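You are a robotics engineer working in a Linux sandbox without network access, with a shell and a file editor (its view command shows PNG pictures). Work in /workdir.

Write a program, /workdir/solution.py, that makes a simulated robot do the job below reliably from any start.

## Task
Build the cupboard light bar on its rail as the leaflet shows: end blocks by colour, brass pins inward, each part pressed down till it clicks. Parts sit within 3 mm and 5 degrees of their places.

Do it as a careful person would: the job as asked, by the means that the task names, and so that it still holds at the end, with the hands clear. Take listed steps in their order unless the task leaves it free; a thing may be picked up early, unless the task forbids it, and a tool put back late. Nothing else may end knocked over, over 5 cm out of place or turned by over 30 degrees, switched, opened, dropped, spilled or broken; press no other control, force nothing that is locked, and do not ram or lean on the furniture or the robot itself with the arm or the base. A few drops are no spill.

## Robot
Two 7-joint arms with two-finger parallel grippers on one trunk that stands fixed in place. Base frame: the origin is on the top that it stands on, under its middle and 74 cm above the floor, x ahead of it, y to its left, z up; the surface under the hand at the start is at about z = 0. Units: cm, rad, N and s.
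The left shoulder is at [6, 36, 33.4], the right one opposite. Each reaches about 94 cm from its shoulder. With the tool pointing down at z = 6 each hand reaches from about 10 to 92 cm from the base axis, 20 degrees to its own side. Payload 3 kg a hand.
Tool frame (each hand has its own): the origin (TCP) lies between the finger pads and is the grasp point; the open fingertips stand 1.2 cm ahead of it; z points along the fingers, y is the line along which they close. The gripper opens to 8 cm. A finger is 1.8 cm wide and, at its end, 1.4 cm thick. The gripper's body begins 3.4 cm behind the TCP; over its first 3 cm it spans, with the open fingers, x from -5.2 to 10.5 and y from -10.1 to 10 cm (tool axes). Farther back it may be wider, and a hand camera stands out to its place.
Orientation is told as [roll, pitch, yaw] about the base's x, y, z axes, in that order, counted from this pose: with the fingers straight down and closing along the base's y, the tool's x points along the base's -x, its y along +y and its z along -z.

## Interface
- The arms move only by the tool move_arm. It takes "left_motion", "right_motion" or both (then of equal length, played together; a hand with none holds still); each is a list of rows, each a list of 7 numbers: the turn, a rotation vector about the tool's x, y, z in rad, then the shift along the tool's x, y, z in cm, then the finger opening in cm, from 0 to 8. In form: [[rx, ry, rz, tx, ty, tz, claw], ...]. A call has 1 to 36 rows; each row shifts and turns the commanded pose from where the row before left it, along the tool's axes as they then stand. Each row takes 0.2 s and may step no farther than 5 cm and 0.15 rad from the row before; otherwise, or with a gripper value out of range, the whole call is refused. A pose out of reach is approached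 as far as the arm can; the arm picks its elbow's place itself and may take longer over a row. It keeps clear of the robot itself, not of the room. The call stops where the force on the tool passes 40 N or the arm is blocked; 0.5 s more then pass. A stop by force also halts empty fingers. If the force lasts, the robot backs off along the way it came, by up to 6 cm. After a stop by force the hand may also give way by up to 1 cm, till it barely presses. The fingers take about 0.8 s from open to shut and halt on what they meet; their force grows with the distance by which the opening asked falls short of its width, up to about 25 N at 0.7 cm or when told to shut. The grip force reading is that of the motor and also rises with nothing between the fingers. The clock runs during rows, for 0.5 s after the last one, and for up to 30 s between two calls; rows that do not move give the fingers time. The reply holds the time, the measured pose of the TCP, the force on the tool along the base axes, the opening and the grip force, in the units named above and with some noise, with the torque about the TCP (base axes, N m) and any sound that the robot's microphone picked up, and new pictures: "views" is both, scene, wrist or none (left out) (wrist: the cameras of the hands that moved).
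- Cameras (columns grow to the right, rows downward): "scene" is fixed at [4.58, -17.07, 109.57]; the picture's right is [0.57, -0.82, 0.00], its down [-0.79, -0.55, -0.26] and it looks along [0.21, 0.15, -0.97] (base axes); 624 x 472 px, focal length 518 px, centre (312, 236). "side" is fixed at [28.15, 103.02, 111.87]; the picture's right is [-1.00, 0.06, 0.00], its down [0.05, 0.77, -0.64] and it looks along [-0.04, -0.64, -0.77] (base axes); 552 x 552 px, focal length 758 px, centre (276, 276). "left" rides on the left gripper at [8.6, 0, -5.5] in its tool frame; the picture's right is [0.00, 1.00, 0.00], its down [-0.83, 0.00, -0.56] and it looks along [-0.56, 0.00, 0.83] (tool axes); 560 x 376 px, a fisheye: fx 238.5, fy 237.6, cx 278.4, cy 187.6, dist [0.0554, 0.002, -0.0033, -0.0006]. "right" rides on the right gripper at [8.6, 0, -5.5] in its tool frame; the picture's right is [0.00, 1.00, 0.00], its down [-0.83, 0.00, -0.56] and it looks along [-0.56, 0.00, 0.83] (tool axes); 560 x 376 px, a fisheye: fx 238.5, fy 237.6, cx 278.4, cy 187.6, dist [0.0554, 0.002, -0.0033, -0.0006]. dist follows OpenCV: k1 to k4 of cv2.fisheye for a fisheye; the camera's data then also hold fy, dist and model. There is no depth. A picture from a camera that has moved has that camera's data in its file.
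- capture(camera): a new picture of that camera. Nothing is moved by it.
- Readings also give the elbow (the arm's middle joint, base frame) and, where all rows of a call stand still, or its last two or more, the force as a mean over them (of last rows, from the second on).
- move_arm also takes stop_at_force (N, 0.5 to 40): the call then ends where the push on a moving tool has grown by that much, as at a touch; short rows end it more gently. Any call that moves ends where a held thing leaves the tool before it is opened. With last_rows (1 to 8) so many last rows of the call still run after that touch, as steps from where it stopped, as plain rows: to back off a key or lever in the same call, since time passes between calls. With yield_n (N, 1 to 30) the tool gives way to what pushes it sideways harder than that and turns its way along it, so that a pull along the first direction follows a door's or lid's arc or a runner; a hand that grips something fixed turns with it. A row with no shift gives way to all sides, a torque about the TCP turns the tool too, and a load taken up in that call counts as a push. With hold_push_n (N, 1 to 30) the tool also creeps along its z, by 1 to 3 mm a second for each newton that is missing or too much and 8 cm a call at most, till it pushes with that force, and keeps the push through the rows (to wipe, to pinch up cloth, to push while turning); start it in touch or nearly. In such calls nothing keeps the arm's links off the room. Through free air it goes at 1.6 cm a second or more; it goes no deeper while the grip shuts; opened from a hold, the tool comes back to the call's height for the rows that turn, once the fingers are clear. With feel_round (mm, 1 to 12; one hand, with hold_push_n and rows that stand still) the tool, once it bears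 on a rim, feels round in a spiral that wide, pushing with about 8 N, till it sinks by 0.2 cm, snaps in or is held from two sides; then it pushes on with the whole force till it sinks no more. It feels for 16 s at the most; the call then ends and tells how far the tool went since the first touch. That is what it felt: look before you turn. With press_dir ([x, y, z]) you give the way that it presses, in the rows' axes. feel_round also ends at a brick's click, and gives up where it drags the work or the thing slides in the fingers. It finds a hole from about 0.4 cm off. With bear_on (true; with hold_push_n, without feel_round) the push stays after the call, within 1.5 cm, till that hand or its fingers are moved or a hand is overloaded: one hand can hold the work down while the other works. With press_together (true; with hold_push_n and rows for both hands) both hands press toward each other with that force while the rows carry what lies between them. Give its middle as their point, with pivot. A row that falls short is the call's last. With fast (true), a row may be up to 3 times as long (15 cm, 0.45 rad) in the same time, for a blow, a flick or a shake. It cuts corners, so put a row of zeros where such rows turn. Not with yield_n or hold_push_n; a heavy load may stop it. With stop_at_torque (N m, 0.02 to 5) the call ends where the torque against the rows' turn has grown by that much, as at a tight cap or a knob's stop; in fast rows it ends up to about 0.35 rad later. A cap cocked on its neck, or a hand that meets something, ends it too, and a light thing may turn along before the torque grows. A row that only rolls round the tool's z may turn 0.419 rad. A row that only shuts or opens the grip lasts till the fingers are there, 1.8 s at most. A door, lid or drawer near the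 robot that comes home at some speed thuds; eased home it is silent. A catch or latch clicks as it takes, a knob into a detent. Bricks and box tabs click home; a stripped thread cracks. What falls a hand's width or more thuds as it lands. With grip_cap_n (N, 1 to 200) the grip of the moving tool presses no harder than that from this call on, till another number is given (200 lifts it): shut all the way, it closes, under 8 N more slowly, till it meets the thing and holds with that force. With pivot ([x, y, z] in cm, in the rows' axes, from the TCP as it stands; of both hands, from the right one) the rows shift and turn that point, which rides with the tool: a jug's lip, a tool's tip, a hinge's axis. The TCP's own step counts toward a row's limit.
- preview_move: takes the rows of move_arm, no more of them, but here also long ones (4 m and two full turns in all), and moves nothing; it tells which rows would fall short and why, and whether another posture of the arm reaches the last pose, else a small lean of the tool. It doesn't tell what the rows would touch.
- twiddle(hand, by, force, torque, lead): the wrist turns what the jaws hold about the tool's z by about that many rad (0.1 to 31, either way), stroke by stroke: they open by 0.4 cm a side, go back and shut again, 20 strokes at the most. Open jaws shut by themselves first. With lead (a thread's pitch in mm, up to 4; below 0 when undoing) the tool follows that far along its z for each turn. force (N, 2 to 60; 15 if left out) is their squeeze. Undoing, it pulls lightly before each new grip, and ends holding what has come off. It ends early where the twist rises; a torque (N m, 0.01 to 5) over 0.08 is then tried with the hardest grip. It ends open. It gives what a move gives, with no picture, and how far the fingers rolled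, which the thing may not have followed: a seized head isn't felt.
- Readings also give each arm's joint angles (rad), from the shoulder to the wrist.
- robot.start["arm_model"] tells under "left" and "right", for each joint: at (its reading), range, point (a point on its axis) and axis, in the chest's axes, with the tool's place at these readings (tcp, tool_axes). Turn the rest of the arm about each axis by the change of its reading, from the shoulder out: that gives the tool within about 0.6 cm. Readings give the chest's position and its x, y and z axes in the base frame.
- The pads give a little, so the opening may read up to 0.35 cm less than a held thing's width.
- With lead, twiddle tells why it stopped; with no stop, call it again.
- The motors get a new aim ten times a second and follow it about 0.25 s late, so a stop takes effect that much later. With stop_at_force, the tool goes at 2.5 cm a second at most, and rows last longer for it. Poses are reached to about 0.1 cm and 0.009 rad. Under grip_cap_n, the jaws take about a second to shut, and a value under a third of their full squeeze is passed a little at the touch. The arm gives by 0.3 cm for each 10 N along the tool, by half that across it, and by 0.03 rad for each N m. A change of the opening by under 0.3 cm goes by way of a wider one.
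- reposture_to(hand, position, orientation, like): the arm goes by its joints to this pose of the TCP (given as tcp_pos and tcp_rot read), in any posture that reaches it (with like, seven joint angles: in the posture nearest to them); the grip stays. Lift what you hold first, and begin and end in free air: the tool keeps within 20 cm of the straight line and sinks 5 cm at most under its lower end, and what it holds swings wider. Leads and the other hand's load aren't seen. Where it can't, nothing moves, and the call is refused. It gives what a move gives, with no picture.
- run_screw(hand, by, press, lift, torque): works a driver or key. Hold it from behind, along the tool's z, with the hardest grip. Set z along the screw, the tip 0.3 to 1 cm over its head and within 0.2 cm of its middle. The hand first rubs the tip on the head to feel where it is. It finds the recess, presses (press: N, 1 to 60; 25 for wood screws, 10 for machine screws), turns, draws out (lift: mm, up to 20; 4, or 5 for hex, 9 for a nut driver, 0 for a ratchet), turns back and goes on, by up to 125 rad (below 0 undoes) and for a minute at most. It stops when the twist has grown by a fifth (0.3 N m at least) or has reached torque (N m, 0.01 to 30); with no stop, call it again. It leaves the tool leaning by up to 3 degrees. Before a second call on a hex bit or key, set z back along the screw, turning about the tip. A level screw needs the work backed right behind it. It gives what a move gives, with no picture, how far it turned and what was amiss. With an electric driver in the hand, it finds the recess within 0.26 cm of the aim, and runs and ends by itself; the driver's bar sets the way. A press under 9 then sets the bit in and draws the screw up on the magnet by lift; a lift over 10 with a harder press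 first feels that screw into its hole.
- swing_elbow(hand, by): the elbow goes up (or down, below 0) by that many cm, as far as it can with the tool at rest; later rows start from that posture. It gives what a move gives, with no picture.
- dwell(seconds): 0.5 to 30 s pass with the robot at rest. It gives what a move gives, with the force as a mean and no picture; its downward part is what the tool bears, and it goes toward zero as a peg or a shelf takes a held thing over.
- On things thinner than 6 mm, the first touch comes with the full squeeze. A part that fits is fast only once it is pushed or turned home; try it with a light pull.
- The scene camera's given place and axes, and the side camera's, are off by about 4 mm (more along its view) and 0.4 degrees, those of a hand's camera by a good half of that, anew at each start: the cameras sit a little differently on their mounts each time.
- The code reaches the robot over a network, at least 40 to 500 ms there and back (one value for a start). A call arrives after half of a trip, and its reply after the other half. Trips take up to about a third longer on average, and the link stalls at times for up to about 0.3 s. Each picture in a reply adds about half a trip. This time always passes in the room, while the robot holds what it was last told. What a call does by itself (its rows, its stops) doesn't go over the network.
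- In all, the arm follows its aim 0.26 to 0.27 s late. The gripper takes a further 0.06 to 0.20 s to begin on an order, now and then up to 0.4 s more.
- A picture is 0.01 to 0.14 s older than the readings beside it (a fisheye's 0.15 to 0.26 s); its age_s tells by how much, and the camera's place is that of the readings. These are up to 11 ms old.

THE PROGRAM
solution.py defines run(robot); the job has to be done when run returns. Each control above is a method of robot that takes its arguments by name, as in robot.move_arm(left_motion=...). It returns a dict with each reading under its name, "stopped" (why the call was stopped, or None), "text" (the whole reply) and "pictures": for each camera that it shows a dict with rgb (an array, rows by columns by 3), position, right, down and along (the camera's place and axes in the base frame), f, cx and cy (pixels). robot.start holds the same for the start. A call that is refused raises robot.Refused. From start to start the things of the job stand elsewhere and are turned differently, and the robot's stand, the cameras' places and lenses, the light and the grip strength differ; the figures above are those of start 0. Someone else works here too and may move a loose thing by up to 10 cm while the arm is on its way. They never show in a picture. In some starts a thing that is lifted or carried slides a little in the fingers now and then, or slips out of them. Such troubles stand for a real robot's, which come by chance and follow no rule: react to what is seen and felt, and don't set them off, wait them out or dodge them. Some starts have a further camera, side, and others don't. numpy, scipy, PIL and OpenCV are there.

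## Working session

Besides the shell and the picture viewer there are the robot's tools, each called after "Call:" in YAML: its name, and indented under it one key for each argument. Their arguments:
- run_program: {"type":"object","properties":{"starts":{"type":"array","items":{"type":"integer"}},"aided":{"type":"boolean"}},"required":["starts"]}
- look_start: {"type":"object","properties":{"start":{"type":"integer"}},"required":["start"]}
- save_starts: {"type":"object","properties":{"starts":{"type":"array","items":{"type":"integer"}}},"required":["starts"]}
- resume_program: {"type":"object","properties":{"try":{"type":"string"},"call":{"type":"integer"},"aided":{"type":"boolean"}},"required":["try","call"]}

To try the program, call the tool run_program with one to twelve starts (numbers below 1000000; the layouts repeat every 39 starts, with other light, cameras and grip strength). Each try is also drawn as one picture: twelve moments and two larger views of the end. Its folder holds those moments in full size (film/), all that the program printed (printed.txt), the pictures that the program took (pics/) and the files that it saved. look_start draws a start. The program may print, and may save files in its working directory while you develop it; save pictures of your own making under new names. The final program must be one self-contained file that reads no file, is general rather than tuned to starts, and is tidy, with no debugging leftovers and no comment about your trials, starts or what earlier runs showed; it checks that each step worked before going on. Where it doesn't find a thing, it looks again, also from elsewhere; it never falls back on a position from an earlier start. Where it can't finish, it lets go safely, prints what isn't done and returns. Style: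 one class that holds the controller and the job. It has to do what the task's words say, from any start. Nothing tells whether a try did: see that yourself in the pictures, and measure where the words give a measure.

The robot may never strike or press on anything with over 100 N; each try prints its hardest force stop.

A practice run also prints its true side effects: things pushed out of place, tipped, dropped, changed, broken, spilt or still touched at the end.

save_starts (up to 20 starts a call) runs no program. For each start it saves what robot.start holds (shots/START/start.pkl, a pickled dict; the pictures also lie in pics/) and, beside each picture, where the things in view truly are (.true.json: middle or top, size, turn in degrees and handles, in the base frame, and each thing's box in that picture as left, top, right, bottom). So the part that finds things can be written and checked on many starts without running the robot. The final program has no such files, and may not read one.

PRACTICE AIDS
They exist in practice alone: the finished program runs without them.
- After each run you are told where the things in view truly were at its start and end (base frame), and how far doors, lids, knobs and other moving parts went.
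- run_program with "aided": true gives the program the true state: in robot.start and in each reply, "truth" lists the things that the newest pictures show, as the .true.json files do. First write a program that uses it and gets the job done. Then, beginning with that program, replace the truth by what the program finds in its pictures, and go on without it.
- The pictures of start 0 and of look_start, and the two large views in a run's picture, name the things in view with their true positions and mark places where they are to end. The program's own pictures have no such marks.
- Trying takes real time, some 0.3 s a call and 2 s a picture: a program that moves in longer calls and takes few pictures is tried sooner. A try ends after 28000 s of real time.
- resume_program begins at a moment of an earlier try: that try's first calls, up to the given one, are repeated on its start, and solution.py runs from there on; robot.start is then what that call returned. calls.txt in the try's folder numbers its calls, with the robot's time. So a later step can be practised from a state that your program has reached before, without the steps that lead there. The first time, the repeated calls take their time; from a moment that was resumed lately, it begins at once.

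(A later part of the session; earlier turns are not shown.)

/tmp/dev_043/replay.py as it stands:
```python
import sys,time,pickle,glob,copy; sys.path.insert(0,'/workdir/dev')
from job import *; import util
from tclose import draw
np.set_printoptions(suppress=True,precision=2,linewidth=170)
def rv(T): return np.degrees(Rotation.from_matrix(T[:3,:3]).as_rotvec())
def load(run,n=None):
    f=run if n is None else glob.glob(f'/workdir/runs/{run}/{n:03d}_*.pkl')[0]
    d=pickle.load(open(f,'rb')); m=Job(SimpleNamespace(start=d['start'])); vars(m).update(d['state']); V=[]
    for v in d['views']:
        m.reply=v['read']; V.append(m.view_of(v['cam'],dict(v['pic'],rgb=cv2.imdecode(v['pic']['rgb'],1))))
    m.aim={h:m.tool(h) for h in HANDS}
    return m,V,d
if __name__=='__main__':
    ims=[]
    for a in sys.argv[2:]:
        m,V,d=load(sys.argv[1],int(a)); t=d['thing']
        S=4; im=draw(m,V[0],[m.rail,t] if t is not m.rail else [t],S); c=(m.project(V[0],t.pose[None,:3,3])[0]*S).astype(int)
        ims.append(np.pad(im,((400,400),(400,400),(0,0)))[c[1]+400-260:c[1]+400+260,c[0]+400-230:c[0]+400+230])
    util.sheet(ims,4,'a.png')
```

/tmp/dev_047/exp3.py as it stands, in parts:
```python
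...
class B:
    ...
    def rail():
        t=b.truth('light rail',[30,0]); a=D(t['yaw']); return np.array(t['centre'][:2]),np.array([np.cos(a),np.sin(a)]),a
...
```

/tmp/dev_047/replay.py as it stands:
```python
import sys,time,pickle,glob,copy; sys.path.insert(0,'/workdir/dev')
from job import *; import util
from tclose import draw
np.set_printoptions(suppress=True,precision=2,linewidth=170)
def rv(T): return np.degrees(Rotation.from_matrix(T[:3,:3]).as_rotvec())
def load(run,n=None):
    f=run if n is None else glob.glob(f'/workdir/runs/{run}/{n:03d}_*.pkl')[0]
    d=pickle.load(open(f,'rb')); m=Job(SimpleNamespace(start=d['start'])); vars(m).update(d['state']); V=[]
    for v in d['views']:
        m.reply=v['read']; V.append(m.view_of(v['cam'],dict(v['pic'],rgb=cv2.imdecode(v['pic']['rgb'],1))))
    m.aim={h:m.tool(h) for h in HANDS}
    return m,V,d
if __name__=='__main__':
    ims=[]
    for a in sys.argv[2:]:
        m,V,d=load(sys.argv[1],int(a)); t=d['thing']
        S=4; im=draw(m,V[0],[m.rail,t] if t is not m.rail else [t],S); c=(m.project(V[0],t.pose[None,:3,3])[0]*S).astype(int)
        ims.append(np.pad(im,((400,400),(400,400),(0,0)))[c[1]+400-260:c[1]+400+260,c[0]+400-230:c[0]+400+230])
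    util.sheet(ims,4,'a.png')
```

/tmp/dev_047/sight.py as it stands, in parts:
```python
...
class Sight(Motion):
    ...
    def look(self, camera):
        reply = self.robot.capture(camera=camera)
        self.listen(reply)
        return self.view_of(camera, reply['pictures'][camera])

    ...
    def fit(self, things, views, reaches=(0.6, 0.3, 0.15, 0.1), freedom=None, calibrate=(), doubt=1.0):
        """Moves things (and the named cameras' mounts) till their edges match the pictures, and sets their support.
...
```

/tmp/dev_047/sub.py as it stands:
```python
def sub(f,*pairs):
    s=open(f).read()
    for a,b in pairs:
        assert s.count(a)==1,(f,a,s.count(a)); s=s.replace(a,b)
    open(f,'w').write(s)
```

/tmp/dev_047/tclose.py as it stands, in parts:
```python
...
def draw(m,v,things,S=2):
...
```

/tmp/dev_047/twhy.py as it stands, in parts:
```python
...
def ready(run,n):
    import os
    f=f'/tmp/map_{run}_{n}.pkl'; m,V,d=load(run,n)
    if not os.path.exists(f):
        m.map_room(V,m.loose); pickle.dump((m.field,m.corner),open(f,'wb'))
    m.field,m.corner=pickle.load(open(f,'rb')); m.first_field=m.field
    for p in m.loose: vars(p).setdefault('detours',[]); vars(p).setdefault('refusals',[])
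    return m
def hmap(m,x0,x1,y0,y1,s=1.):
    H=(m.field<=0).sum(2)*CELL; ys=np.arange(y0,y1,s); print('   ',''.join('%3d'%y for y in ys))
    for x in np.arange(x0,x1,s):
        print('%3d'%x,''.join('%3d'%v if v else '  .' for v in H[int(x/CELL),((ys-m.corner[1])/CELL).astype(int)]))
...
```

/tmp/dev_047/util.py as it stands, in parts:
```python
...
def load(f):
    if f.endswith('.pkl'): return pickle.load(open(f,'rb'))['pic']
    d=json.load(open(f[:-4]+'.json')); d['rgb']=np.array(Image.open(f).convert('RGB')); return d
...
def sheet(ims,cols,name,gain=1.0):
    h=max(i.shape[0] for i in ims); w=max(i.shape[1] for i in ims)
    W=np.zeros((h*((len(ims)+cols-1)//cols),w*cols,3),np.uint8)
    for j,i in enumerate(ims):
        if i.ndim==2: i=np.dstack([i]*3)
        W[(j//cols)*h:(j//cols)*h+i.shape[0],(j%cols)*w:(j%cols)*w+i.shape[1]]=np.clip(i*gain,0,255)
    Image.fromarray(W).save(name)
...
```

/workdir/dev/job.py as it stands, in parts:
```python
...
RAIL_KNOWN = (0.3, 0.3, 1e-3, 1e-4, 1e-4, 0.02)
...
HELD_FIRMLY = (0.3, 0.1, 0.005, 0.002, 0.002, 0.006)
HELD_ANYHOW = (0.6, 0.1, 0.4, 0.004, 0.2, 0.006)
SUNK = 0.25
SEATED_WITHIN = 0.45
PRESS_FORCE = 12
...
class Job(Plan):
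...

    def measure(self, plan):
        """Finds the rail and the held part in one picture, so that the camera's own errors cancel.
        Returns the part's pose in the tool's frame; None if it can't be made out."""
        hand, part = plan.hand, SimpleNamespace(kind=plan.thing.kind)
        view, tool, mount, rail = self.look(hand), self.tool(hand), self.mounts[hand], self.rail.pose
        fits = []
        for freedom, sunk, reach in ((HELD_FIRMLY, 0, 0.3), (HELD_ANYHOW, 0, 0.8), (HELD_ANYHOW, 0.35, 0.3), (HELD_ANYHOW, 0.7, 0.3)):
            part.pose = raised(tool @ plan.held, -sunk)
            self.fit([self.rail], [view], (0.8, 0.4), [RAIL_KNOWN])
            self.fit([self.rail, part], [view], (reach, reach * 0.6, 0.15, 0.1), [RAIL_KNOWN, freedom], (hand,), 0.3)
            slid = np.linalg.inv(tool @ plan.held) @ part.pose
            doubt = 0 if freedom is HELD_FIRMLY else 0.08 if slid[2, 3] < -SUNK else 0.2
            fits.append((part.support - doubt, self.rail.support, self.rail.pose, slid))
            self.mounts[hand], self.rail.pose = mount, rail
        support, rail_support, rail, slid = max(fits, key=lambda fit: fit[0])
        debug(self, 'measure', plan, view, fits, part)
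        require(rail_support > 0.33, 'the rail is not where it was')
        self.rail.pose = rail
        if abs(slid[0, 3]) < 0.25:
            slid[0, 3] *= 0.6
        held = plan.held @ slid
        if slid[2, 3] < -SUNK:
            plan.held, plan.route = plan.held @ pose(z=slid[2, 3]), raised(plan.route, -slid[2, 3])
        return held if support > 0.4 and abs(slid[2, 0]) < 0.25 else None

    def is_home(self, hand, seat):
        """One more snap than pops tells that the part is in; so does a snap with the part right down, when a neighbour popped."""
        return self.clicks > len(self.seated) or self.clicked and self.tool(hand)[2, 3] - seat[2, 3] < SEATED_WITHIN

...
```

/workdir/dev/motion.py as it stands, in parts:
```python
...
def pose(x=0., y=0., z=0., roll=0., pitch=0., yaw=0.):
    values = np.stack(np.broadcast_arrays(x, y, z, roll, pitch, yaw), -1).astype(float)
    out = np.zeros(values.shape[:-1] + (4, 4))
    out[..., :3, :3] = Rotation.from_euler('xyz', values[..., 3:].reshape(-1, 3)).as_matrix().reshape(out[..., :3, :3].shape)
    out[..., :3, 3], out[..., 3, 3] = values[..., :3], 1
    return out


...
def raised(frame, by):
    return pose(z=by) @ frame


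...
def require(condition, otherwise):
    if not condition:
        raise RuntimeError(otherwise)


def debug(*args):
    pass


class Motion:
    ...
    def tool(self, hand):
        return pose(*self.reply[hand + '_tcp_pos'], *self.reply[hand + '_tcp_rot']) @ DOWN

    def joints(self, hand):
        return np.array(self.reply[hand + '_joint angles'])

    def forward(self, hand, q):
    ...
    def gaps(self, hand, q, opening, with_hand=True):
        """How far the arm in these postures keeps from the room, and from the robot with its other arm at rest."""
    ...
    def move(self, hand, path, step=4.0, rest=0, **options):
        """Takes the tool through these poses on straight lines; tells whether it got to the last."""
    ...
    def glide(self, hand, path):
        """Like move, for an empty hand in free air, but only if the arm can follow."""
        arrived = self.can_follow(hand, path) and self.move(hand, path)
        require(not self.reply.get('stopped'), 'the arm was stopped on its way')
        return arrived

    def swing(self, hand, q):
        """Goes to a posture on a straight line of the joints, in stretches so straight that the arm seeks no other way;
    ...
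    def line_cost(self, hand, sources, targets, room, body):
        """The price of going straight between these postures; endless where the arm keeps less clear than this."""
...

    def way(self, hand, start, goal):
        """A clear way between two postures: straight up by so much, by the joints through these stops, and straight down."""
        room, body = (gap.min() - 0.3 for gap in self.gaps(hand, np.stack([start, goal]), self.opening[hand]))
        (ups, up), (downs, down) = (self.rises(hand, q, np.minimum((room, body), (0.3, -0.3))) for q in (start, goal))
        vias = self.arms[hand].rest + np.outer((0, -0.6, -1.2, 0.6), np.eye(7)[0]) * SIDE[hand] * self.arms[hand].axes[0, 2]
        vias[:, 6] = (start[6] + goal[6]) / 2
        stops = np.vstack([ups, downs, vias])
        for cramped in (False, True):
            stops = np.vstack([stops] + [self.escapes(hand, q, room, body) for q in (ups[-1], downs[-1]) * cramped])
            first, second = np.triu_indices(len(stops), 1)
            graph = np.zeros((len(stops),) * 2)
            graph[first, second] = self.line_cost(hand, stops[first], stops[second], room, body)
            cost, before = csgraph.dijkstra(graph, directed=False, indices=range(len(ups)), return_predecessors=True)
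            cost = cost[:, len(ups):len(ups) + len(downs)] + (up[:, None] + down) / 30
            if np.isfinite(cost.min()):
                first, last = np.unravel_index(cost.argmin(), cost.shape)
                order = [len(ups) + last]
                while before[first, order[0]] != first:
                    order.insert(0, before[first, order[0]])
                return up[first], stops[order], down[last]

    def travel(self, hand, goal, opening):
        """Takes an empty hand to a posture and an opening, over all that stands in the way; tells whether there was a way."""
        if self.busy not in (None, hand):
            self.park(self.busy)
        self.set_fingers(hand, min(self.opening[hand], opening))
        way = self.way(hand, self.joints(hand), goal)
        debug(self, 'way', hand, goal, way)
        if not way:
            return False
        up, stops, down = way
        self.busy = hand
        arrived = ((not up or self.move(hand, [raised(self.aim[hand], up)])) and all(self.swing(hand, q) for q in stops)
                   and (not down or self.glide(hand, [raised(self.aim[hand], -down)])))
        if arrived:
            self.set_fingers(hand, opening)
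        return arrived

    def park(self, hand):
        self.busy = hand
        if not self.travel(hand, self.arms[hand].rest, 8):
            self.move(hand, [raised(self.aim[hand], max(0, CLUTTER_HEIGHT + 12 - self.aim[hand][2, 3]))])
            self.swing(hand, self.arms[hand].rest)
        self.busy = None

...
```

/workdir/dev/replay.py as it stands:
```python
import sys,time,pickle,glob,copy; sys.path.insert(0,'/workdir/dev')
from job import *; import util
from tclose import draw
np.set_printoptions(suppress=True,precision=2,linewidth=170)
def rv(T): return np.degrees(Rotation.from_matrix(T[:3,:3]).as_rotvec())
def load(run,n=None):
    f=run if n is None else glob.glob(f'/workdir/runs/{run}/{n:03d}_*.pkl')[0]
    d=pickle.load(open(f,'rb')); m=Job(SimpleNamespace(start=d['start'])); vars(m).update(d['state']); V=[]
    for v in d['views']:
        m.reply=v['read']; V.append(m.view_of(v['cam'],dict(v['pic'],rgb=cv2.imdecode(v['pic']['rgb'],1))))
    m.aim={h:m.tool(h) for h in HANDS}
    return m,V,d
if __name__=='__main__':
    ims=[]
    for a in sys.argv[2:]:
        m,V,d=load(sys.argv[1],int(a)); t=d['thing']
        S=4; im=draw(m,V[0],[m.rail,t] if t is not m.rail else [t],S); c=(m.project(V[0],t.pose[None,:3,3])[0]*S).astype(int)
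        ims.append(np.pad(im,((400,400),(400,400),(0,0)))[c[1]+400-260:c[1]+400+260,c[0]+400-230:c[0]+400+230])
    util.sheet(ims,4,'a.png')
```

```bash
cd /workdir/dev; cat > t41.py <<'EOF'
from twhy import *
m=ready('052_start1041',16)
hmap(m,16,46,40,62,1.)
h='left'
q0=np.array([1.6,0.52,-1.53,2.94,0.7,0.97,-1.05]); q1=np.array([0.96,-0.09,-1.02,2.92,0.23,0.87,-1.3])
line=np.linspace(q0,q1,12); T=m.forward(h,line)[0]
print(np.c_[T[:,:3,3],np.transpose(m.gaps(h,line,3.7)),np.transpose(m.gaps(h,line,3.7,with_hand=False))])
d=pickle.load(open('/workdir/runs/052_start1041/017_pre.pkl','rb')); q=np.array(d['views'][0]['read']['left_joint angles']); print(q, m.gaps(h,q[None],3.7))
g=np.array([1.,0.1,-0.9,2.9,0.9,0.3,-2.4]); print(m.gaps(h,g[None],3.7), m.forward(h,g[None])[0][0,:3,3])
EOF
python t41.py
```

```text
     40 41 42 43 44 45 46 47 48 49 50 51 52 53 54 55 56 57 58 59 60 61
 16   .  .  .  .  .  .  .  6  6  .  .  .  .  .  .  .  .  .  .  .  .  6
 17   .  .  .  .  .  .  4 12 12  2  .  .  .  .  1  .  1  .  .  .  .  7
 18   .  .  .  .  .  . 12 12 12  5  1  .  .  .  2  1  0  .  .  .  .  8
 19   .  .  .  .  .  .  7 13 11  9  2  .  1  0  .  1  .  .  .  .  .  9
 20   .  .  .  .  .  .  .  1  1  4  1  .  .  .  .  .  .  .  .  .  . 10
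 21   .  .  .  .  .  .  .  .  .  .  .  .  .  .  .  .  .  .  .  .  . 11
 22   .  .  .  .  .  .  .  .  .  .  .  .  .  .  .  .  .  .  .  .  . 12
 23   .  .  .  .  .  .  .  .  .  .  .  .  .  .  .  .  .  .  .  .  . 13
 24   .  .  .  .  .  .  .  8 13 13 12  8  7  7  8  8  9  7  0  .  . 14
 25   .  .  .  .  .  .  .  8 14 15 19 10  9  9  9 10  9  8  1  .  .  1
 26   .  .  .  .  .  .  .  8 16 21 21 13 10 10 10 11  9  8  2  0  .  .
 27   .  .  .  .  .  .  .  8 13 21 20 16 11 11 11 11 10  8  4  1  .  .
 28   .  .  .  .  .  .  .  7 11 13 16 16 12 12 12 10  9  8  4  1  .  .
 29   .  .  .  .  .  .  .  7  8  8  8  8 10 10  9  9  8  7  3  .  .  .
 30   .  .  .  .  .  .  .  .  .  1  1  2  2  3  3  1  1  .  .  .  .  .
 31   .  .  .  .  .  .  .  .  .  .  .  .  .  .  .  .  .  .  .  .  .  .
 32   .  .  .  .  .  .  .  .  .  .  .  .  .  .  .  .  .  .  .  .  .  .
 33   .  .  .  .  .  .  .  .  .  .  .  .  .  .  .  .  .  .  .  .  .  .
 34   .  .  .  .  .  .  .  .  .  .  .  .  .  .  .  .  .  .  .  .  .  .
 35   .  .  .  .  .  .  .  .  .  .  .  .  .  .  .  .  .  .  .  .  .  .
 36   .  .  .  .  .  .  .  .  .  .  .  .  .  1  1  1  1  1  1  1  1  1
 37   .  .  .  .  .  .  .  .  .  .  .  .  .  3  4  3  3  3  3  4  4  3
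 38   .  .  .  .  .  .  .  .  .  .  .  .  .  5  5  5  5  6  6  6  6  6
 39   .  .  .  .  .  .  .  .  .  .  .  .  .  8  8  8  8  8  8  8  8  8
 40   .  .  .  .  .  .  .  .  .  .  .  .  .  9  9  9 10  9 10 10 10 10
 41   .  .  .  .  .  .  .  .  .  .  .  .  . 11 11 11 11 12 12 12 12 12
 42   .  .  .  .  .  .  .  .  .  .  .  .  . 13 13 13 14 14 14 14 14 14
 43   .  .  .  .  .  .  .  .  .  .  .  .  . 15 16 16 16 16 16 16 16 16
 44   .  .  .  .  .  .  .  .  .  .  .  .  . 17 18 18 18 18 18 18 18 18
 45   .  .  .  .  .  .  .  .  .  .  .  .  . 18 20 20 20 20 20 20 20 20
[[24.55 40.36  7.62 -1.45  5.4   9.02  9.53]
 [23.88 39.75  7.12 -1.8   5.09  8.67 10.78]
 [23.39 39.05  6.75 -1.84  4.88  8.39 10.67]
 [23.07 38.3   6.5  -1.37  4.78  8.22 10.58]
 [22.94 37.52  6.36 -1.04  4.62  8.15 10.5 ]
 [23.   36.73  6.35 -0.03  4.62  8.17 10.44]
 [23.24 35.95  6.45  1.21  4.8   8.26 10.4 ]
 [23.66 35.21  6.67  1.97  4.93  8.41 10.37]
 [24.25 34.52  7.01  1.97  5.17  8.62 10.36]
 [25.   33.92  7.48  2.13  5.51  8.86 10.36]
 [25.89 33.4   8.07  2.37  5.95  8.83 10.39]
 [26.91 33.01  8.79  2.69  6.49  8.75 10.44]]
[-0.18  0.35  0.13  2.41  2.46 -0.35 -1.4 ] (array([1.61]), array([17.13]))
(array([4.92]), array([10.43])) [36.8  36.76  6.56]
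```

```bash
cd /workdir/dev; cat > ed.py <<'EOF'
from sub import sub
sub('motion.py',
('''    def way(self, hand, start, goal):
        """A clear way between two postures: straight up by so much, by the joints through these stops, and straight down."""
        room, body = (gap.min() - 0.3 for gap in self.gaps(hand, np.stack([start, goal]), self.opening[hand]))
''', '''    def way(self, hand, start, goal, room, body):
        """A clear way between two postures: straight up by so much, by the joints through these stops, and straight down."""
'''),
('''    def travel(self, hand, goal, opening):
''', '''    def make_way(self, hand, goal, tries=4):
        """Follows a clear way to a posture. The arm picks its elbow's place itself, so each leg is checked from where it truly is."""
        room, body = (gap.min() - 0.3 for gap in self.gaps(hand, np.stack([self.joints(hand), goal]), self.opening[hand]))
        way = tries and self.way(hand, self.joints(hand), goal, room, body)
        debug(self, 'way', hand, goal, way)
        if not way:
            return False
        up, stops, down = way
        self.busy = hand
        if up and not self.move(hand, [raised(self.aim[hand], up)]):
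            return False
        for q in stops:
            if np.isinf(self.line_cost(hand, self.joints(hand), q[None], min(room, 1) - 0.2, min(body, 0) - 0.2)[0]):
                debug(self, f'REPLAN {hand} up {up:.0f} {self.joints(hand)} -> {q}')
                return self.make_way(hand, goal, tries - 1)
            if not self.swing(hand, q):
                return False
        return not down or self.glide(hand, [raised(self.aim[hand], -down)])

    def travel(self, hand, goal, opening):
'''),
('''        way = self.way(hand, self.joints(hand), goal)
        debug(self, 'way', hand, goal, way)
        if not way:
            return False
        up, stops, down = way
        self.busy = hand
        arrived = ((not up or self.move(hand, [raised(self.aim[hand], up)])) and all(self.swing(hand, q) for q in stops)
                   and (not down or self.glide(hand, [raised(self.aim[hand], -down)])))
''', '''        arrived = self.make_way(hand, goal)
'''),
('''            self.swing(hand, self.arms[hand].rest)
        self.busy = None''', '''            if not self.travel(hand, self.arms[hand].rest, 8):
                self.swing(hand, self.arms[hand].rest)
        self.busy = None'''))
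EOF
python ed.py; python replay.py 052_start1046 3 4 5 8; sed -n '/def fit/,/^    def find/p' sight.py
```

```text
    def fit(self, things, views, reaches=(0.6, 0.3, 0.15, 0.1), freedom=None, calibrate=(), doubt=1.0):
        """Moves things (and the named cameras' mounts) till their edges match the pictures, and sets their support.
        Each has a seventh unknown: by how many pixels blur and rounded edges make it look smaller."""
        models = [self.model(thing) for thing in things]
        origins = [thing.pose for thing in things] + [self.mounts[camera] for camera in calibrate]
        prior = np.array(list(freedom or [FLAT] * len(things)) + [doubt * np.array(MOUNT)] * len(calibrate))
        prior = np.diag((0.5 / np.c_[prior, np.full(len(prior), SHRINK)].ravel()) ** 2)
        state = np.zeros((len(origins), 7))
        for reach in reaches:
            solids = [(thing.pose, boxes) for thing, (_, boxes) in zip(things, models)]
            blocks = []
            for view, (index, thing) in product(views, enumerate(things)):
                found = self.edges(view, thing.pose, models[index][0], solids if len(things) < 4 else solids[index:index + 1], reach)
                if found:
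                    points, miss, gradient, weight, outline = found
                    rows, columns = np.c_[leverage(thing.pose, points, gradient), outline], 7 * index + np.arange(7)
                    if view.camera in calibrate:
                        rows = np.c_[rows, -leverage(self.camera_frame(view), points, gradient)]
                        columns = np.r_[columns, 7 * (len(things) + calibrate.index(view.camera)) + np.arange(6)]
                    blocks.append((index, columns, rows, miss, weight))
            change = np.zeros(state.size)
            for scale in (3, 1.5, 1, 0.7, 0.5)[0 if reach > 0.2 else 1:]:
                normal, pull = prior.copy(), -prior @ state.ravel()
                for _, columns, rows, miss, weight in blocks:
                    weighted = rows.T * weight ** 2 / (1 + ((miss - rows @ change[columns]) / scale) ** 2)
                    normal[np.ix_(columns, columns)] += weighted @ rows
                    pull[columns] += weighted @ miss
                change = np.linalg.solve(normal, pull)
            state[:, :6] += change.reshape(state.shape)[:, :6]
            moved = [origin @ pose(*shift[:6]) for origin, shift in zip(origins, state)]
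            self.mounts.update(zip(calibrate, moved[len(things):]))
            for thing, frame in zip(things, moved):
                thing.pose = frame
        counts = np.zeros((len(things), 2))
        for index, columns, rows, miss, weight in blocks:
            counts[index] += ((abs(miss - rows @ change[columns]) < 0.8) & (weight > 0.15)).sum(), len(miss)
        for thing, (hits, tries) in zip(things, counts):
            thing.support, thing.evidence = hits / max(tries, 20), hits - tries / 2

    def find_rail(self, views):
```

View /workdir/dev/a.png

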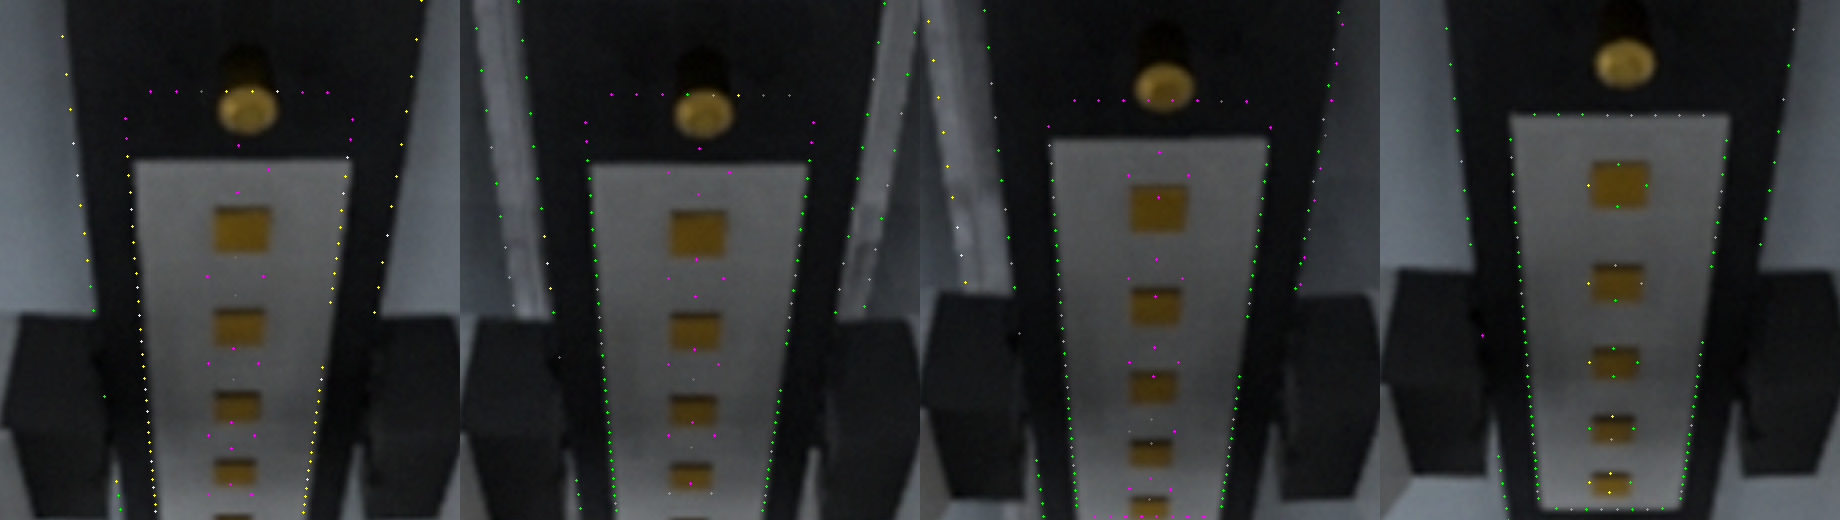

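```bash
cd /workdir/dev; cat > t46.py <<'EOF'
from replay import *
ims=[]
for run,n in (('052_start1046',3),('052_start1046',4),('052_start1046',8)):
    m,V,d=load(run,n); best=max(d['fits'],key=lambda f:f[0]); m.rail.pose=best[2]
    ims.append(draw(m,V[0],[m.rail],3)[:750,450:1230])
util.sheet(ims,3,'a.png')
EOF
python t46.py; grep -n "" /workdir/runs/048_start1027/log.txt | sed -n '1,22p' | cut -c1-170; sed -n '/def edges/,/def fit/p' sight.py; grep -n "def shape" -A42 sight.py | head -80
```

```text
1:52 survey #1 views 14 loose 14 lost 0 seated 0 wall 75.0 rail [29.86 10.19] -91.0 sup 0.57 goal False cpu 5
2:52 MOUNT lamp [36.9  1.2] -> [29.6 -4.8  0.5]  right cost 2.9 grip [-0.  -0.   1.8] [0. 0.] [0. 0.] q [ 0.9  0.3 -0.   2.4  0.   0.4 -0.7]
3:  pre #2 sup 1.00 [ 0.07 -0.03] -0.1
4:  meas #3 rail 0.59 [-0.    0.06] -0.11 | firm 0.95 [ 0. -0.] | loose 0.76 [-0.02  0.08] 0.1  op 2.72
5:  meas #4 rail 0.69 [ 0.   -0.03] 0.09 | firm 0.94 [-0.03 -0.01] | loose 0.76 [-0.05  0.03] 0.1  op 2.72
6:  before None [-0.    0.02  0.84]  [-1.1, 0.0, -0.5]
7:  press 12 [-0.   -0.    0.59]  [1.4, -0.2, 0.1]
8:  press feel [-0.08  0.12  0.58]  [-0.6, 1.6, 6.0]
9:  meas #5 rail 0.68 [0.   0.01] -0.02 | firm 0.95 [-0.01  0.  ] | loose 0.77 [0.04 0.05] 0.3  op 2.72
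10:  before None [-0.06 -0.01  1.14]  [-0.2, 0.2, 0.4]
11:  press 12 [0.02 0.03 0.59]  [-0.3, 0.0, -0.7]
12:  press feel [0.01 0.18 0.57]  [-2.1, 0.4, 7.2]
13:  136 SETBACK the lamp did not click in right (array([29.8 , -4.98,  3.47]), 2.72)
14:203 survey #6 views 14 loose 15 lost 0 seated 0 wall 75.0 rail [29.87  9.18] -91.0 sup 0.72 goal False cpu 12
15:203 MOUNT lamp [ 36.2 -14.7] -> [29.6 -5.8  0.5]  right cost 3.6 grip [ 0.  -0.   1.8] [0. 0.] [0. 0.] q [ 0.6  0.1 -0.   2.8  0.   0.2 -1. ]
16:  pre #7 sup 0.99 [0.09 0.  ] -0.0
17:  meas #8 rail 0.93 [-0.06  0.04] -0.07 | firm 0.97 [ 0.02 -0.02] | loose 0.78 [0.   0.08] 0.1  op 2.7
18:  meas #9 rail 0.99 [-0.02 -0.01] 0.02 | firm 0.97 [ 0.04 -0.02] | loose 0.79 [0.04 0.04] 0.0  op 2.7
19:  before None [-0.02  0.03  0.78]  [0.2, 0.4, -0.3]
20:  241 heard snap
21:  press 12 [-0.04  0.01 -0.04] CLICK [-1.4, -0.6, 1.4]
22:  245 SEATED lamp 1 
    def edges(self, view, frame, edges, solids, reach):
        """Finds a model's edges in a picture: points, the pixel miss across each, its gradient in space, a weight,
        and whether it is on the outline."""
        camera = self.camera_frame(view)
        points = apply(frame, edges[:, :3])
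        toward = (camera[:3, 3] - points) @ frame[:3, :3]
        distance = np.linalg.norm(toward, axis=1)
        first, second = (edges[:, 6:9] * toward).sum(1) > 0, (edges[:, 9:12] * toward).sum(1) > 0
        outline = np.where(edges[:, 15] == PRINT, first, first != second)
        pixels = self.project(view, points)
        keep = (outline | first & (edges[:, 15] == CREASE)) & (self.sample(view.free, pixels[None])[0] > 0.99)
        keep &= (pixels > 4).all(1) & (pixels < np.subtract(view.free.shape[::-1], 5)).all(1) & (distance < view.focal[0] / 3)
        keep[keep] = ~hidden(camera[:3, 3], points[keep], solids)
        if keep.sum() < 4:
            return None
        edges, points, pixels, distance, first, outline = (a[keep] for a in (edges, points, pixels, distance, first, outline))
        slope = np.stack([self.project(view, points + 0.01 * axis) - pixels for axis in np.eye(3)], -1) / 0.01
        along = np.einsum('nij,nj->ni', slope, edges[:, 3:6] @ frame[:3, :3].T)
        along /= np.linalg.norm(along, axis=1, keepdims=True) + 1e-9
        across = along[:, ::-1] * (1, -1)
        inward = -np.where(first[:, None], edges[:, 9:12], edges[:, 6:9]) @ frame[:3, :3].T
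        across *= np.sign(np.einsum('ni,nij,nj->n', across, slope, inward) + 1e-12)[:, None]
        span = np.clip(reach * view.focal[0] / distance, 1.6, 16)[:, None]
        offsets = np.arange(-np.ceil(span.max()) - 2, np.ceil(span.max()) + 2.1, 0.5)
        line = pixels[:, None] + offsets[:, None] * across[:, None]
        profile = np.mean([self.sample(view.rgb, line + shift * along[:, None]) for shift in (-1, 0, 1)], 0)
        change = ndimage.gaussian_filter1d(profile, 1.3, axis=1, order=1, mode='nearest') * 2
        tint = edges[:, None, 12:15] * outline[:, None, None]
        strength = np.where(tint.any(2), (change * tint).sum(2), np.linalg.norm(change, axis=2))
        peak = (strength == ndimage.maximum_filter1d(strength, 3)) & (abs(offsets) <= span) & (strength > 2)
        score = peak * strength * np.exp(-(offsets / span) ** 2)
        index = np.clip(score.argmax(1), 1, len(offsets) - 2)
        before, middle, after = (strength[np.arange(len(index)), index + k] for k in (-1, 0, 1))
        miss = offsets[index] + np.clip(0.25 * (before - after) / np.minimum(before - 2 * middle + after, -1e-6), -0.5, 0.5)
        weight = peak.any(1) * ramp(middle, 0, 12) * np.where(outline, 1, 0.6)
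        return points, miss, np.einsum('ni,nij->nj', across, slope), weight, outline & (edges[:, 15] != PRINT)

    def fit(self, things, views, reaches=(0.6, 0.3, 0.15, 0.1), freedom=None, calibrate=(), doubt=1.0):
71:def shape_of(kind):
72-    """The edges by which a thing is fitted to a picture, and the boxes that it fills."""
73-    length, width, height = np.subtract(SIZE[kind], BEVEL)
74-    body = ((-length, -width, BEVEL), (length, width, height))
75-    pin = lambda x: ((x - 0.25, -0.25, 1.4), (x + 0.25, 0.25, 2.15))
76-    holes = openings(np.multiply((-1, 1), HOLES.get(kind, 0)))
77-    if kind == 'lamp':
78-        edges = [box_edges(*body, 'dark', OUTLINE, 0.35), box_edges((-3.375, -0.92, 0), (3.375, 0.92, 1.42), 'bright', PRINT)]
79-        edges += [box_edges((x - 0.255, -0.255, 0), (x + 0.255, 0.255, 1.45), 'orange', PRINT) for x in np.arange(-2, 3) * 1.3]
80-        return np.vstack(edges + [holes]), [body, pin(-4.25), pin(4.25)]
81-    if kind == 'link':
82-        return np.vstack([box_edges(*body, 'orange', OUTLINE, 0.12), holes]), [body]
83-    if kind == 'cover':
84-        roof = ((-length, -1.5, 2 + BEVEL), (length, 1.5, height))
85-        walls = [((-length, y, BEVEL), (length, y + 0.3 - 2 * BEVEL, 2)) for y in (-width, 1.5 + BEVEL)]
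86-        edges = [box_edges(*box, 'any', CREASE) for box in (body, roof, *walls)] + [openings([0], length, 1.5)]
87-        return np.vstack([rows[rows[:, 3 + axis] == 1] for rows, axis in zip(edges, (0, 1, 2, 2, 0))]), [body]
88-    if kind != 'rail':
89-        edges = np.vstack([box_edges(*body, 'red' if kind == 'power block' else 'blue', CREASE), holes])
90-        return edges, [body, pin(1.35), ((-1.75, -0.75, 1.4), (-0.25, 0.75, 2.25))]
91-    edges = box_edges((-24.7, -2.18, 0), (24.7, 2.18, 0.85), 'bright', OUTLINE, 0.5)
92-    edges, boxes = [edges[edges[:, 3] == 1]], [((-24.7, y - 0.14, 0), (24.7, y + 0.14, 0.85)) for y in (-2.04, 2.04)]
93-    for end, tint in ((-1, 'red'), (1, 'blue')):
94-        boxes.append(((end * 24.97 - 0.25, -width, BEVEL), (end * 24.97 + 0.25, width, height)))
95-        cap = box_edges(*boxes[-1], tint, OUTLINE)
96-        edges += [cap[abs(cap[:, 0]) > 24.8], box_edges((end * 22.39 - 2.19, -1.68, 0), (end * 22.39 + 2.19, 1.68, 0.51), tint, PRINT)]
97-    return np.vstack(edges), boxes
98-
99-
100-def hidden(eye, points, solids):
101-    """Which points lie behind one of the boxes, as seen from the eye."""
102-    out = np.zeros(len(points), bool)
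103-    for frame, boxes in solids:
104-        origin = (eye - frame[:3, 3]) @ frame[:3, :3]
105-        rays = (points - eye) @ frame[:3, :3] + 1e-9
106-        low, high = (np.swapaxes(boxes, 0, 1)[:, :, None] - origin) / rays
107-        enter, leave = np.minimum(low, high).max(-1), np.maximum(low, high).min(-1)
108-        out |= ((enter < leave) & (leave > 0) & ((1 - enter) * np.linalg.norm(rays, axis=1) > 0.15)).any(0)
109-    return out
110-
111-
112-def leverage(frame, points, gradient):
113-    """How the misses of points that ride with a frame change with its shifts and turns."""
```

View /workdir/dev/a.png

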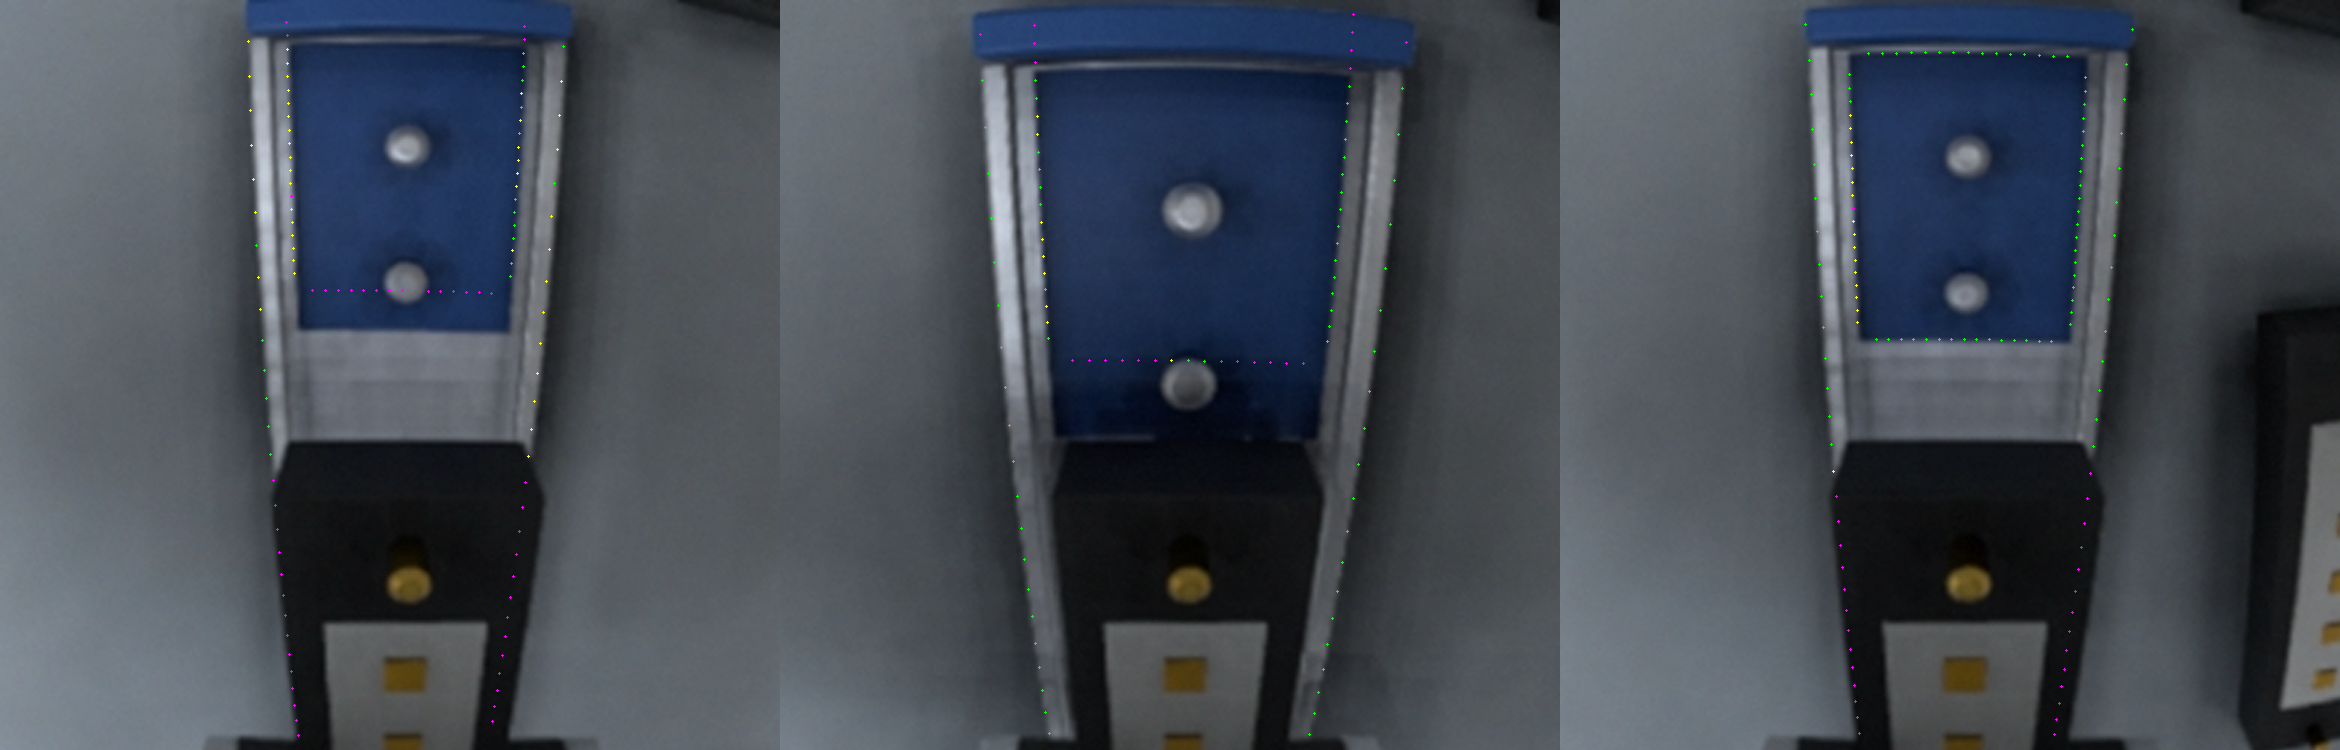

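```bash
cd /workdir/dev; nproc; free -g | head -2; sed -n '/def model/,/def edges/p' sight.py; sed -n '/def find_rail/,/def find_parts/p' sight.py | head -40; cat > trail.py <<'EOF'
from replay import *
from multiprocessing import Pool
def one(f):
    m,V,d=load(f); known=m.rail.pose; out=[]
    best=max(d['fits'],key=lambda f:f[0]); old=(np.linalg.inv(known)@best[2])[:2,3]
    for along,reaches in ((0,(0.8,0.4,0.2)),(0,(0.3,0.3,0.2)),(0.8,(0.5,0.3,0.2)),(-0.8,(0.5,0.3,0.2))):
        m.rail.pose=known@pose(along); m.fit([m.rail],V,reaches,[RAIL_KNOWN])
        out.append((*(np.linalg.inv(known)@m.rail.pose)[:2,3],m.rail.support,m.rail.evidence))
    return f[14:],d['thing'].kind,old,best[1],np.array(out)
if __name__=='__main__':
    cv2.setNumThreads(1)
    F=sorted(glob.glob('/workdir/runs/048_*/*_meas.pkl')+glob.glob('/workdir/runs/05[02]_*/*_meas.pkl'))
    with Pool(3) as p: R=p.map(one,F,chunksize=10)
    pickle.dump(R,open('/tmp/trail.pkl','wb'))
    print(len(R))
    for f,k,old,s,o in R:
        i=(o[:,2]-0.05*abs(o[:,0])).argmax()
        if abs(o[i,0]-old[0])>0.2: print(f,k,'old %.2f sup %.2f'%(old[0],s),'pick',i,' '.join('%.2f/%.2f'%(r[0],r[2]) for r in o))
EOF
time OMP_NUM_THREADS=1 python trail.py
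```

```text
2
               total        used        free      shared  buff/cache   available
Mem:               3           0           3           0           0           3
    def model(self, thing):
        """Edges and boxes of a thing; the rail's include the parts that sit on it."""
        edges, boxes = self.shapes[thing.kind]
        for part in self.seated if thing.kind == 'rail' else ():
            more, solids = self.shapes[part.kind]
            more = more.copy()
            more[:, :3] = apply(part.place, more[:, :3])
            more[:, 3:12] = (more[:, 3:12].reshape(-1, 3) @ part.place[:3, :3].T).reshape(-1, 9)
            edges, boxes = np.vstack([edges, more]), boxes + list(np.sort(apply(part.place, np.array(solids)), 1))
        return edges, boxes

    def edges(self, view, frame, edges, solids, reach):
    def find_rail(self, views):
        """The rail, known by its red and its blue end; None if these views don't show it."""
        step = 0.4
        grid = np.dstack(np.meshgrid(np.arange(0, 70, step), np.arange(-90, 120, step), indexing='ij'))
        top = self.top_view(views, grid, 0.6)
        ends = []
        for colour in (RED, BLUE):
            image = cv2.GaussianBlur(top[..., colour], (0, 0), 1.2 / step)
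            peaks = (image > 0.2) & (image == ndimage.maximum_filter(image, 9))
            ends.append(grid[peaks][np.argsort(-image[peaks])[:6]])
        rails = []
        for red, blue, along in product(*ends, (0, 0.9, -0.9) if self.seated else (0,)):
            if 43.3 < np.linalg.norm(blue - red) < (49.5 if self.seated else 47.3):
                rails.append(SimpleNamespace(kind='rail', pose=pose(*(red + blue) / 2, yaw=np.arctan2(*(blue - red)[::-1])) @ pose(along)))
                self.fit(rails[-1:], views, (1.0, 0.6, 0.3))
        return max((rail for rail in rails if rail.support > 0.3), key=lambda rail: rail.support, default=None)

    def table_seen(self, views, points):
        """For each point, whether some view sees the bare table through it."""
        seen = np.zeros(len(points), bool)
        for view in views:
            open_ = np.flatnonzero(~seen & (points[:, 2] < view.frame[2, 3] - 3))
            pixels = np.rint(self.project(view, points[open_])).astype(int)
            seen[open_] = view.table[tuple(np.clip(pixels[:, ::-1] + 1, 0, np.subtract(view.table.shape, 1)).T)]
        return seen

    def find_wall(self, views):
        """The wall stands where the table that is seen ends."""
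        grid = np.stack(np.meshgrid(np.arange(0, 100, 0.5), np.arange(-60, 100, 1.), [0.], indexing='ij'), -1)
        counts = self.table_seen(views, grid.reshape(-1, 3)).reshape(grid.shape[:2]).sum(1)
        self.wall = 0.5 * np.argmax(np.r_[np.ones(90), counts[90:] >= 6, 0] == 0)

    def map_room(self, views, parts):
        """Carves away all space through which the table was seen; what is left, but for rail and parts, may be occupied."""
        first = self.field is None
        if first:
            self.corner = np.array([0, self.rail.pose[1, 3] - 70, CELL])
        shape = (int(self.wall / CELL) + 4, int(140 / CELL), int(CLUTTER_HEIGHT / CELL))
        ground = self.corner + CELL * np.dstack([*np.indices(shape[:2]), np.zeros(shape[:2])])
        allowed = (self.body_gap(ground) > 3) & (ground[..., 0] > 3)
904
048_start1027/003_meas.pkl lamp old -0.00 sup 0.59 pick 2 -0.00/0.41 0.00/0.41 0.93/0.60 -0.84/0.31
048_start1027/004_meas.pkl lamp old 0.00 sup 0.69 pick 2 -0.00/0.69 0.00/0.69 0.94/0.99 -0.81/0.53
048_start1027/005_meas.pkl lamp old 0.00 sup 0.68 pick 2 0.00/0.71 0.00/0.70 0.93/0.99 -0.81/0.55
052_start1040/048_meas.pkl link old -0.33 sup 0.93 pick 3 -0.32/0.69 -0.32/0.68 0.62/0.57 -0.72/0.75
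052_start1040/064_meas.pkl cover old -0.02 sup 0.92 pick 3 0.00/0.38 0.00/0.39 0.86/0.31 -0.34/0.41
052_start1046/003_meas.pkl lamp old 0.66 sup 0.69 pick 1 -0.00/0.33 0.02/0.61 1.08/0.32 -0.68/0.34
052_start1046/004_meas.pkl lamp old 0.38 sup 0.75 pick 3 0.35/0.74 0.35/0.74 0.41/0.72 -0.62/0.80
real	0m56.887s
user	1m46.737s
sys	0m5.105s
```

```bash
cd /workdir/dev; python - <<'EOF'
s=open('job.py').read()
a=s.index("    def measure(self, plan):"); b=s.index("    def is_home(")
new='''    def fit_held(self, plan, view, guess, rail_reach, freedom=HELD_FIRMLY, sunk=0, reach=0.3):
        """Fits the rail, from this guess at its pose, and the held part to one picture, so that the camera's own errors cancel."""
        gripped, mount = self.tool(plan.hand) @ plan.held, self.mounts[plan.hand]
        rail, part = SimpleNamespace(kind='rail', pose=guess), SimpleNamespace(kind=plan.thing.kind, pose=raised(gripped, -sunk))
        self.fit([rail], [view], (rail_reach, 0.35), [RAIL_KNOWN])
        self.fit([rail, part], [view], (reach, reach * 0.6, 0.15, 0.1), [RAIL_KNOWN, freedom], (plan.hand,), 0.3)
        self.mounts[plan.hand], part.slid = mount, np.linalg.inv(gripped) @ part.pose
        part.support -= 0 if freedom is HELD_FIRMLY else 0.08 if part.slid[2, 3] < -SUNK else 0.2
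        return rail, part

    def measure(self, plan):
        """Finds the rail and the held part anew; returns the part's pose in the tool's frame, None if it can't be made out.
        A stud may pass for the edge of a colour patch, so the rail is fitted from several guesses along its length."""
        view = self.look(plan.hand)
        fits = [self.fit_held(plan, view, self.rail.pose @ pose(along), reach) for along, reach in RAIL_GUESSES]
        firm = max(fits, key=lambda fit: fit[0].support + 0.08 * (fit is fits[0]))
        fits = [firm] + [self.fit_held(plan, view, firm[0].pose, 0.35, HELD_ANYHOW, sunk, reach) for sunk, reach in SLIP_GUESSES]
        rail, part = max(fits, key=lambda fit: fit[1].support)
        debug(self, 'measure', plan, view, [(p.support, r.support, r.pose, p.slid.copy()) for r, p in fits], part)
        require(rail.support > 0.33, 'the rail is not where it was')
        self.rail.pose, slid = rail.pose, part.slid
        if abs(slid[0, 3]) < 0.25:
            slid[0, 3] *= 0.6
        held = plan.held @ slid
        if slid[2, 3] < -SUNK:
            plan.held, plan.route = plan.held @ pose(z=slid[2, 3]), raised(plan.route, -slid[2, 3])
        return held if part.support > 0.4 and abs(slid[2, 0]) < 0.25 else None

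'''
s=s[:a]+new+s[b:]
s=s.replace("SUNK = 0.25\n","""# First guesses at how far the rail has moved along itself and a held part has sunk, each with the reach of the search.
RAIL_GUESSES = ((0, 0.8), (0, 0.3), (0.8, 0.5), (-0.8, 0.5))
SLIP_GUESSES = ((0, 0.8), (0.35, 0.3), (0.7, 0.3))
SUNK = 0.25
""")
open('job.py','w').write(s)
EOF
cat > trail.py <<'EOF'
from replay import *
import job
from multiprocessing import Pool
def one(f):
    m,V,d=load(f); known=m.rail.pose; h=V[0].camera; got=[]
    best=max(d['fits'],key=lambda f:f[0])
    job.debug=lambda m,w,p,v,fits,part: got.append(fits)
    m.look=lambda h:V[0]
    plan=SimpleNamespace(hand=h,thing=d['thing'],held=d['held'],route=np.eye(4)[None])
    try: m.measure(plan)
    except RuntimeError: pass
    new=max(got[0],key=lambda f:f[0])
    rel=lambda b:(np.linalg.inv(b[2])@m.tool(h)@d['held']@b[3])[:3,3]
    return f[14:],d['thing'].kind,rel(best),rel(new),best[:2],new[:2]
if __name__=='__main__':
    cv2.setNumThreads(1)
    F=sorted(glob.glob('/workdir/runs/048_*/*_meas.pkl')+glob.glob('/workdir/runs/05[02]_*/*_meas.pkl'))
    with Pool(2) as p: R=p.map(one,F,chunksize=10)
    D=np.array([abs(r[2]-r[3])[:2].max() for r in R]); print(len(R),np.percentile(D,[50,90,99]).round(3).tolist())
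    for r,x in zip(R,D):
        if x>0.06: print(*r[:4],np.array(r[4]),np.array(r[5]))
EOF
time OMP_NUM_THREADS=1 python trail.py
```

```text
904 [0.0, 0.001, 0.007]
048_start1027/003_meas.pkl lamp [14.96  0.01  4.05] [14.02  0.01  4.05] [0.95 0.59] [0.95 0.92]
048_start1027/004_meas.pkl lamp [15.01  0.01  1.34] [14.05  0.01  1.34] [0.94 0.69] [0.95 1.  ]
048_start1027/005_meas.pkl lamp [15.06  0.06  1.65] [14.11  0.06  1.65] [0.95 0.68] [0.95 1.  ]
050_start1034/039_meas.pkl link [-19.31   0.06   4.57] [-19.96  -0.02   4.11] [0.72 0.77] [0.75 0.77]
052_start1038/063_meas.pkl cover [-4.84 -0.05  3.88] [-5.12 -0.06  4.18] [0.72 0.9 ] [0.74 0.83]
052_start1046/003_meas.pkl lamp [14.34  0.03  4.18] [14.98  0.02  4.18] [0.96 0.69] [0.96 0.87]
052_start1046/004_meas.pkl lamp [14.54  0.01  1.29] [15.54  0.01  1.29] [0.93 0.75] [0.93 0.84]
real	1m52.681s
user	3m37.555s
sys	0m4.951s
```

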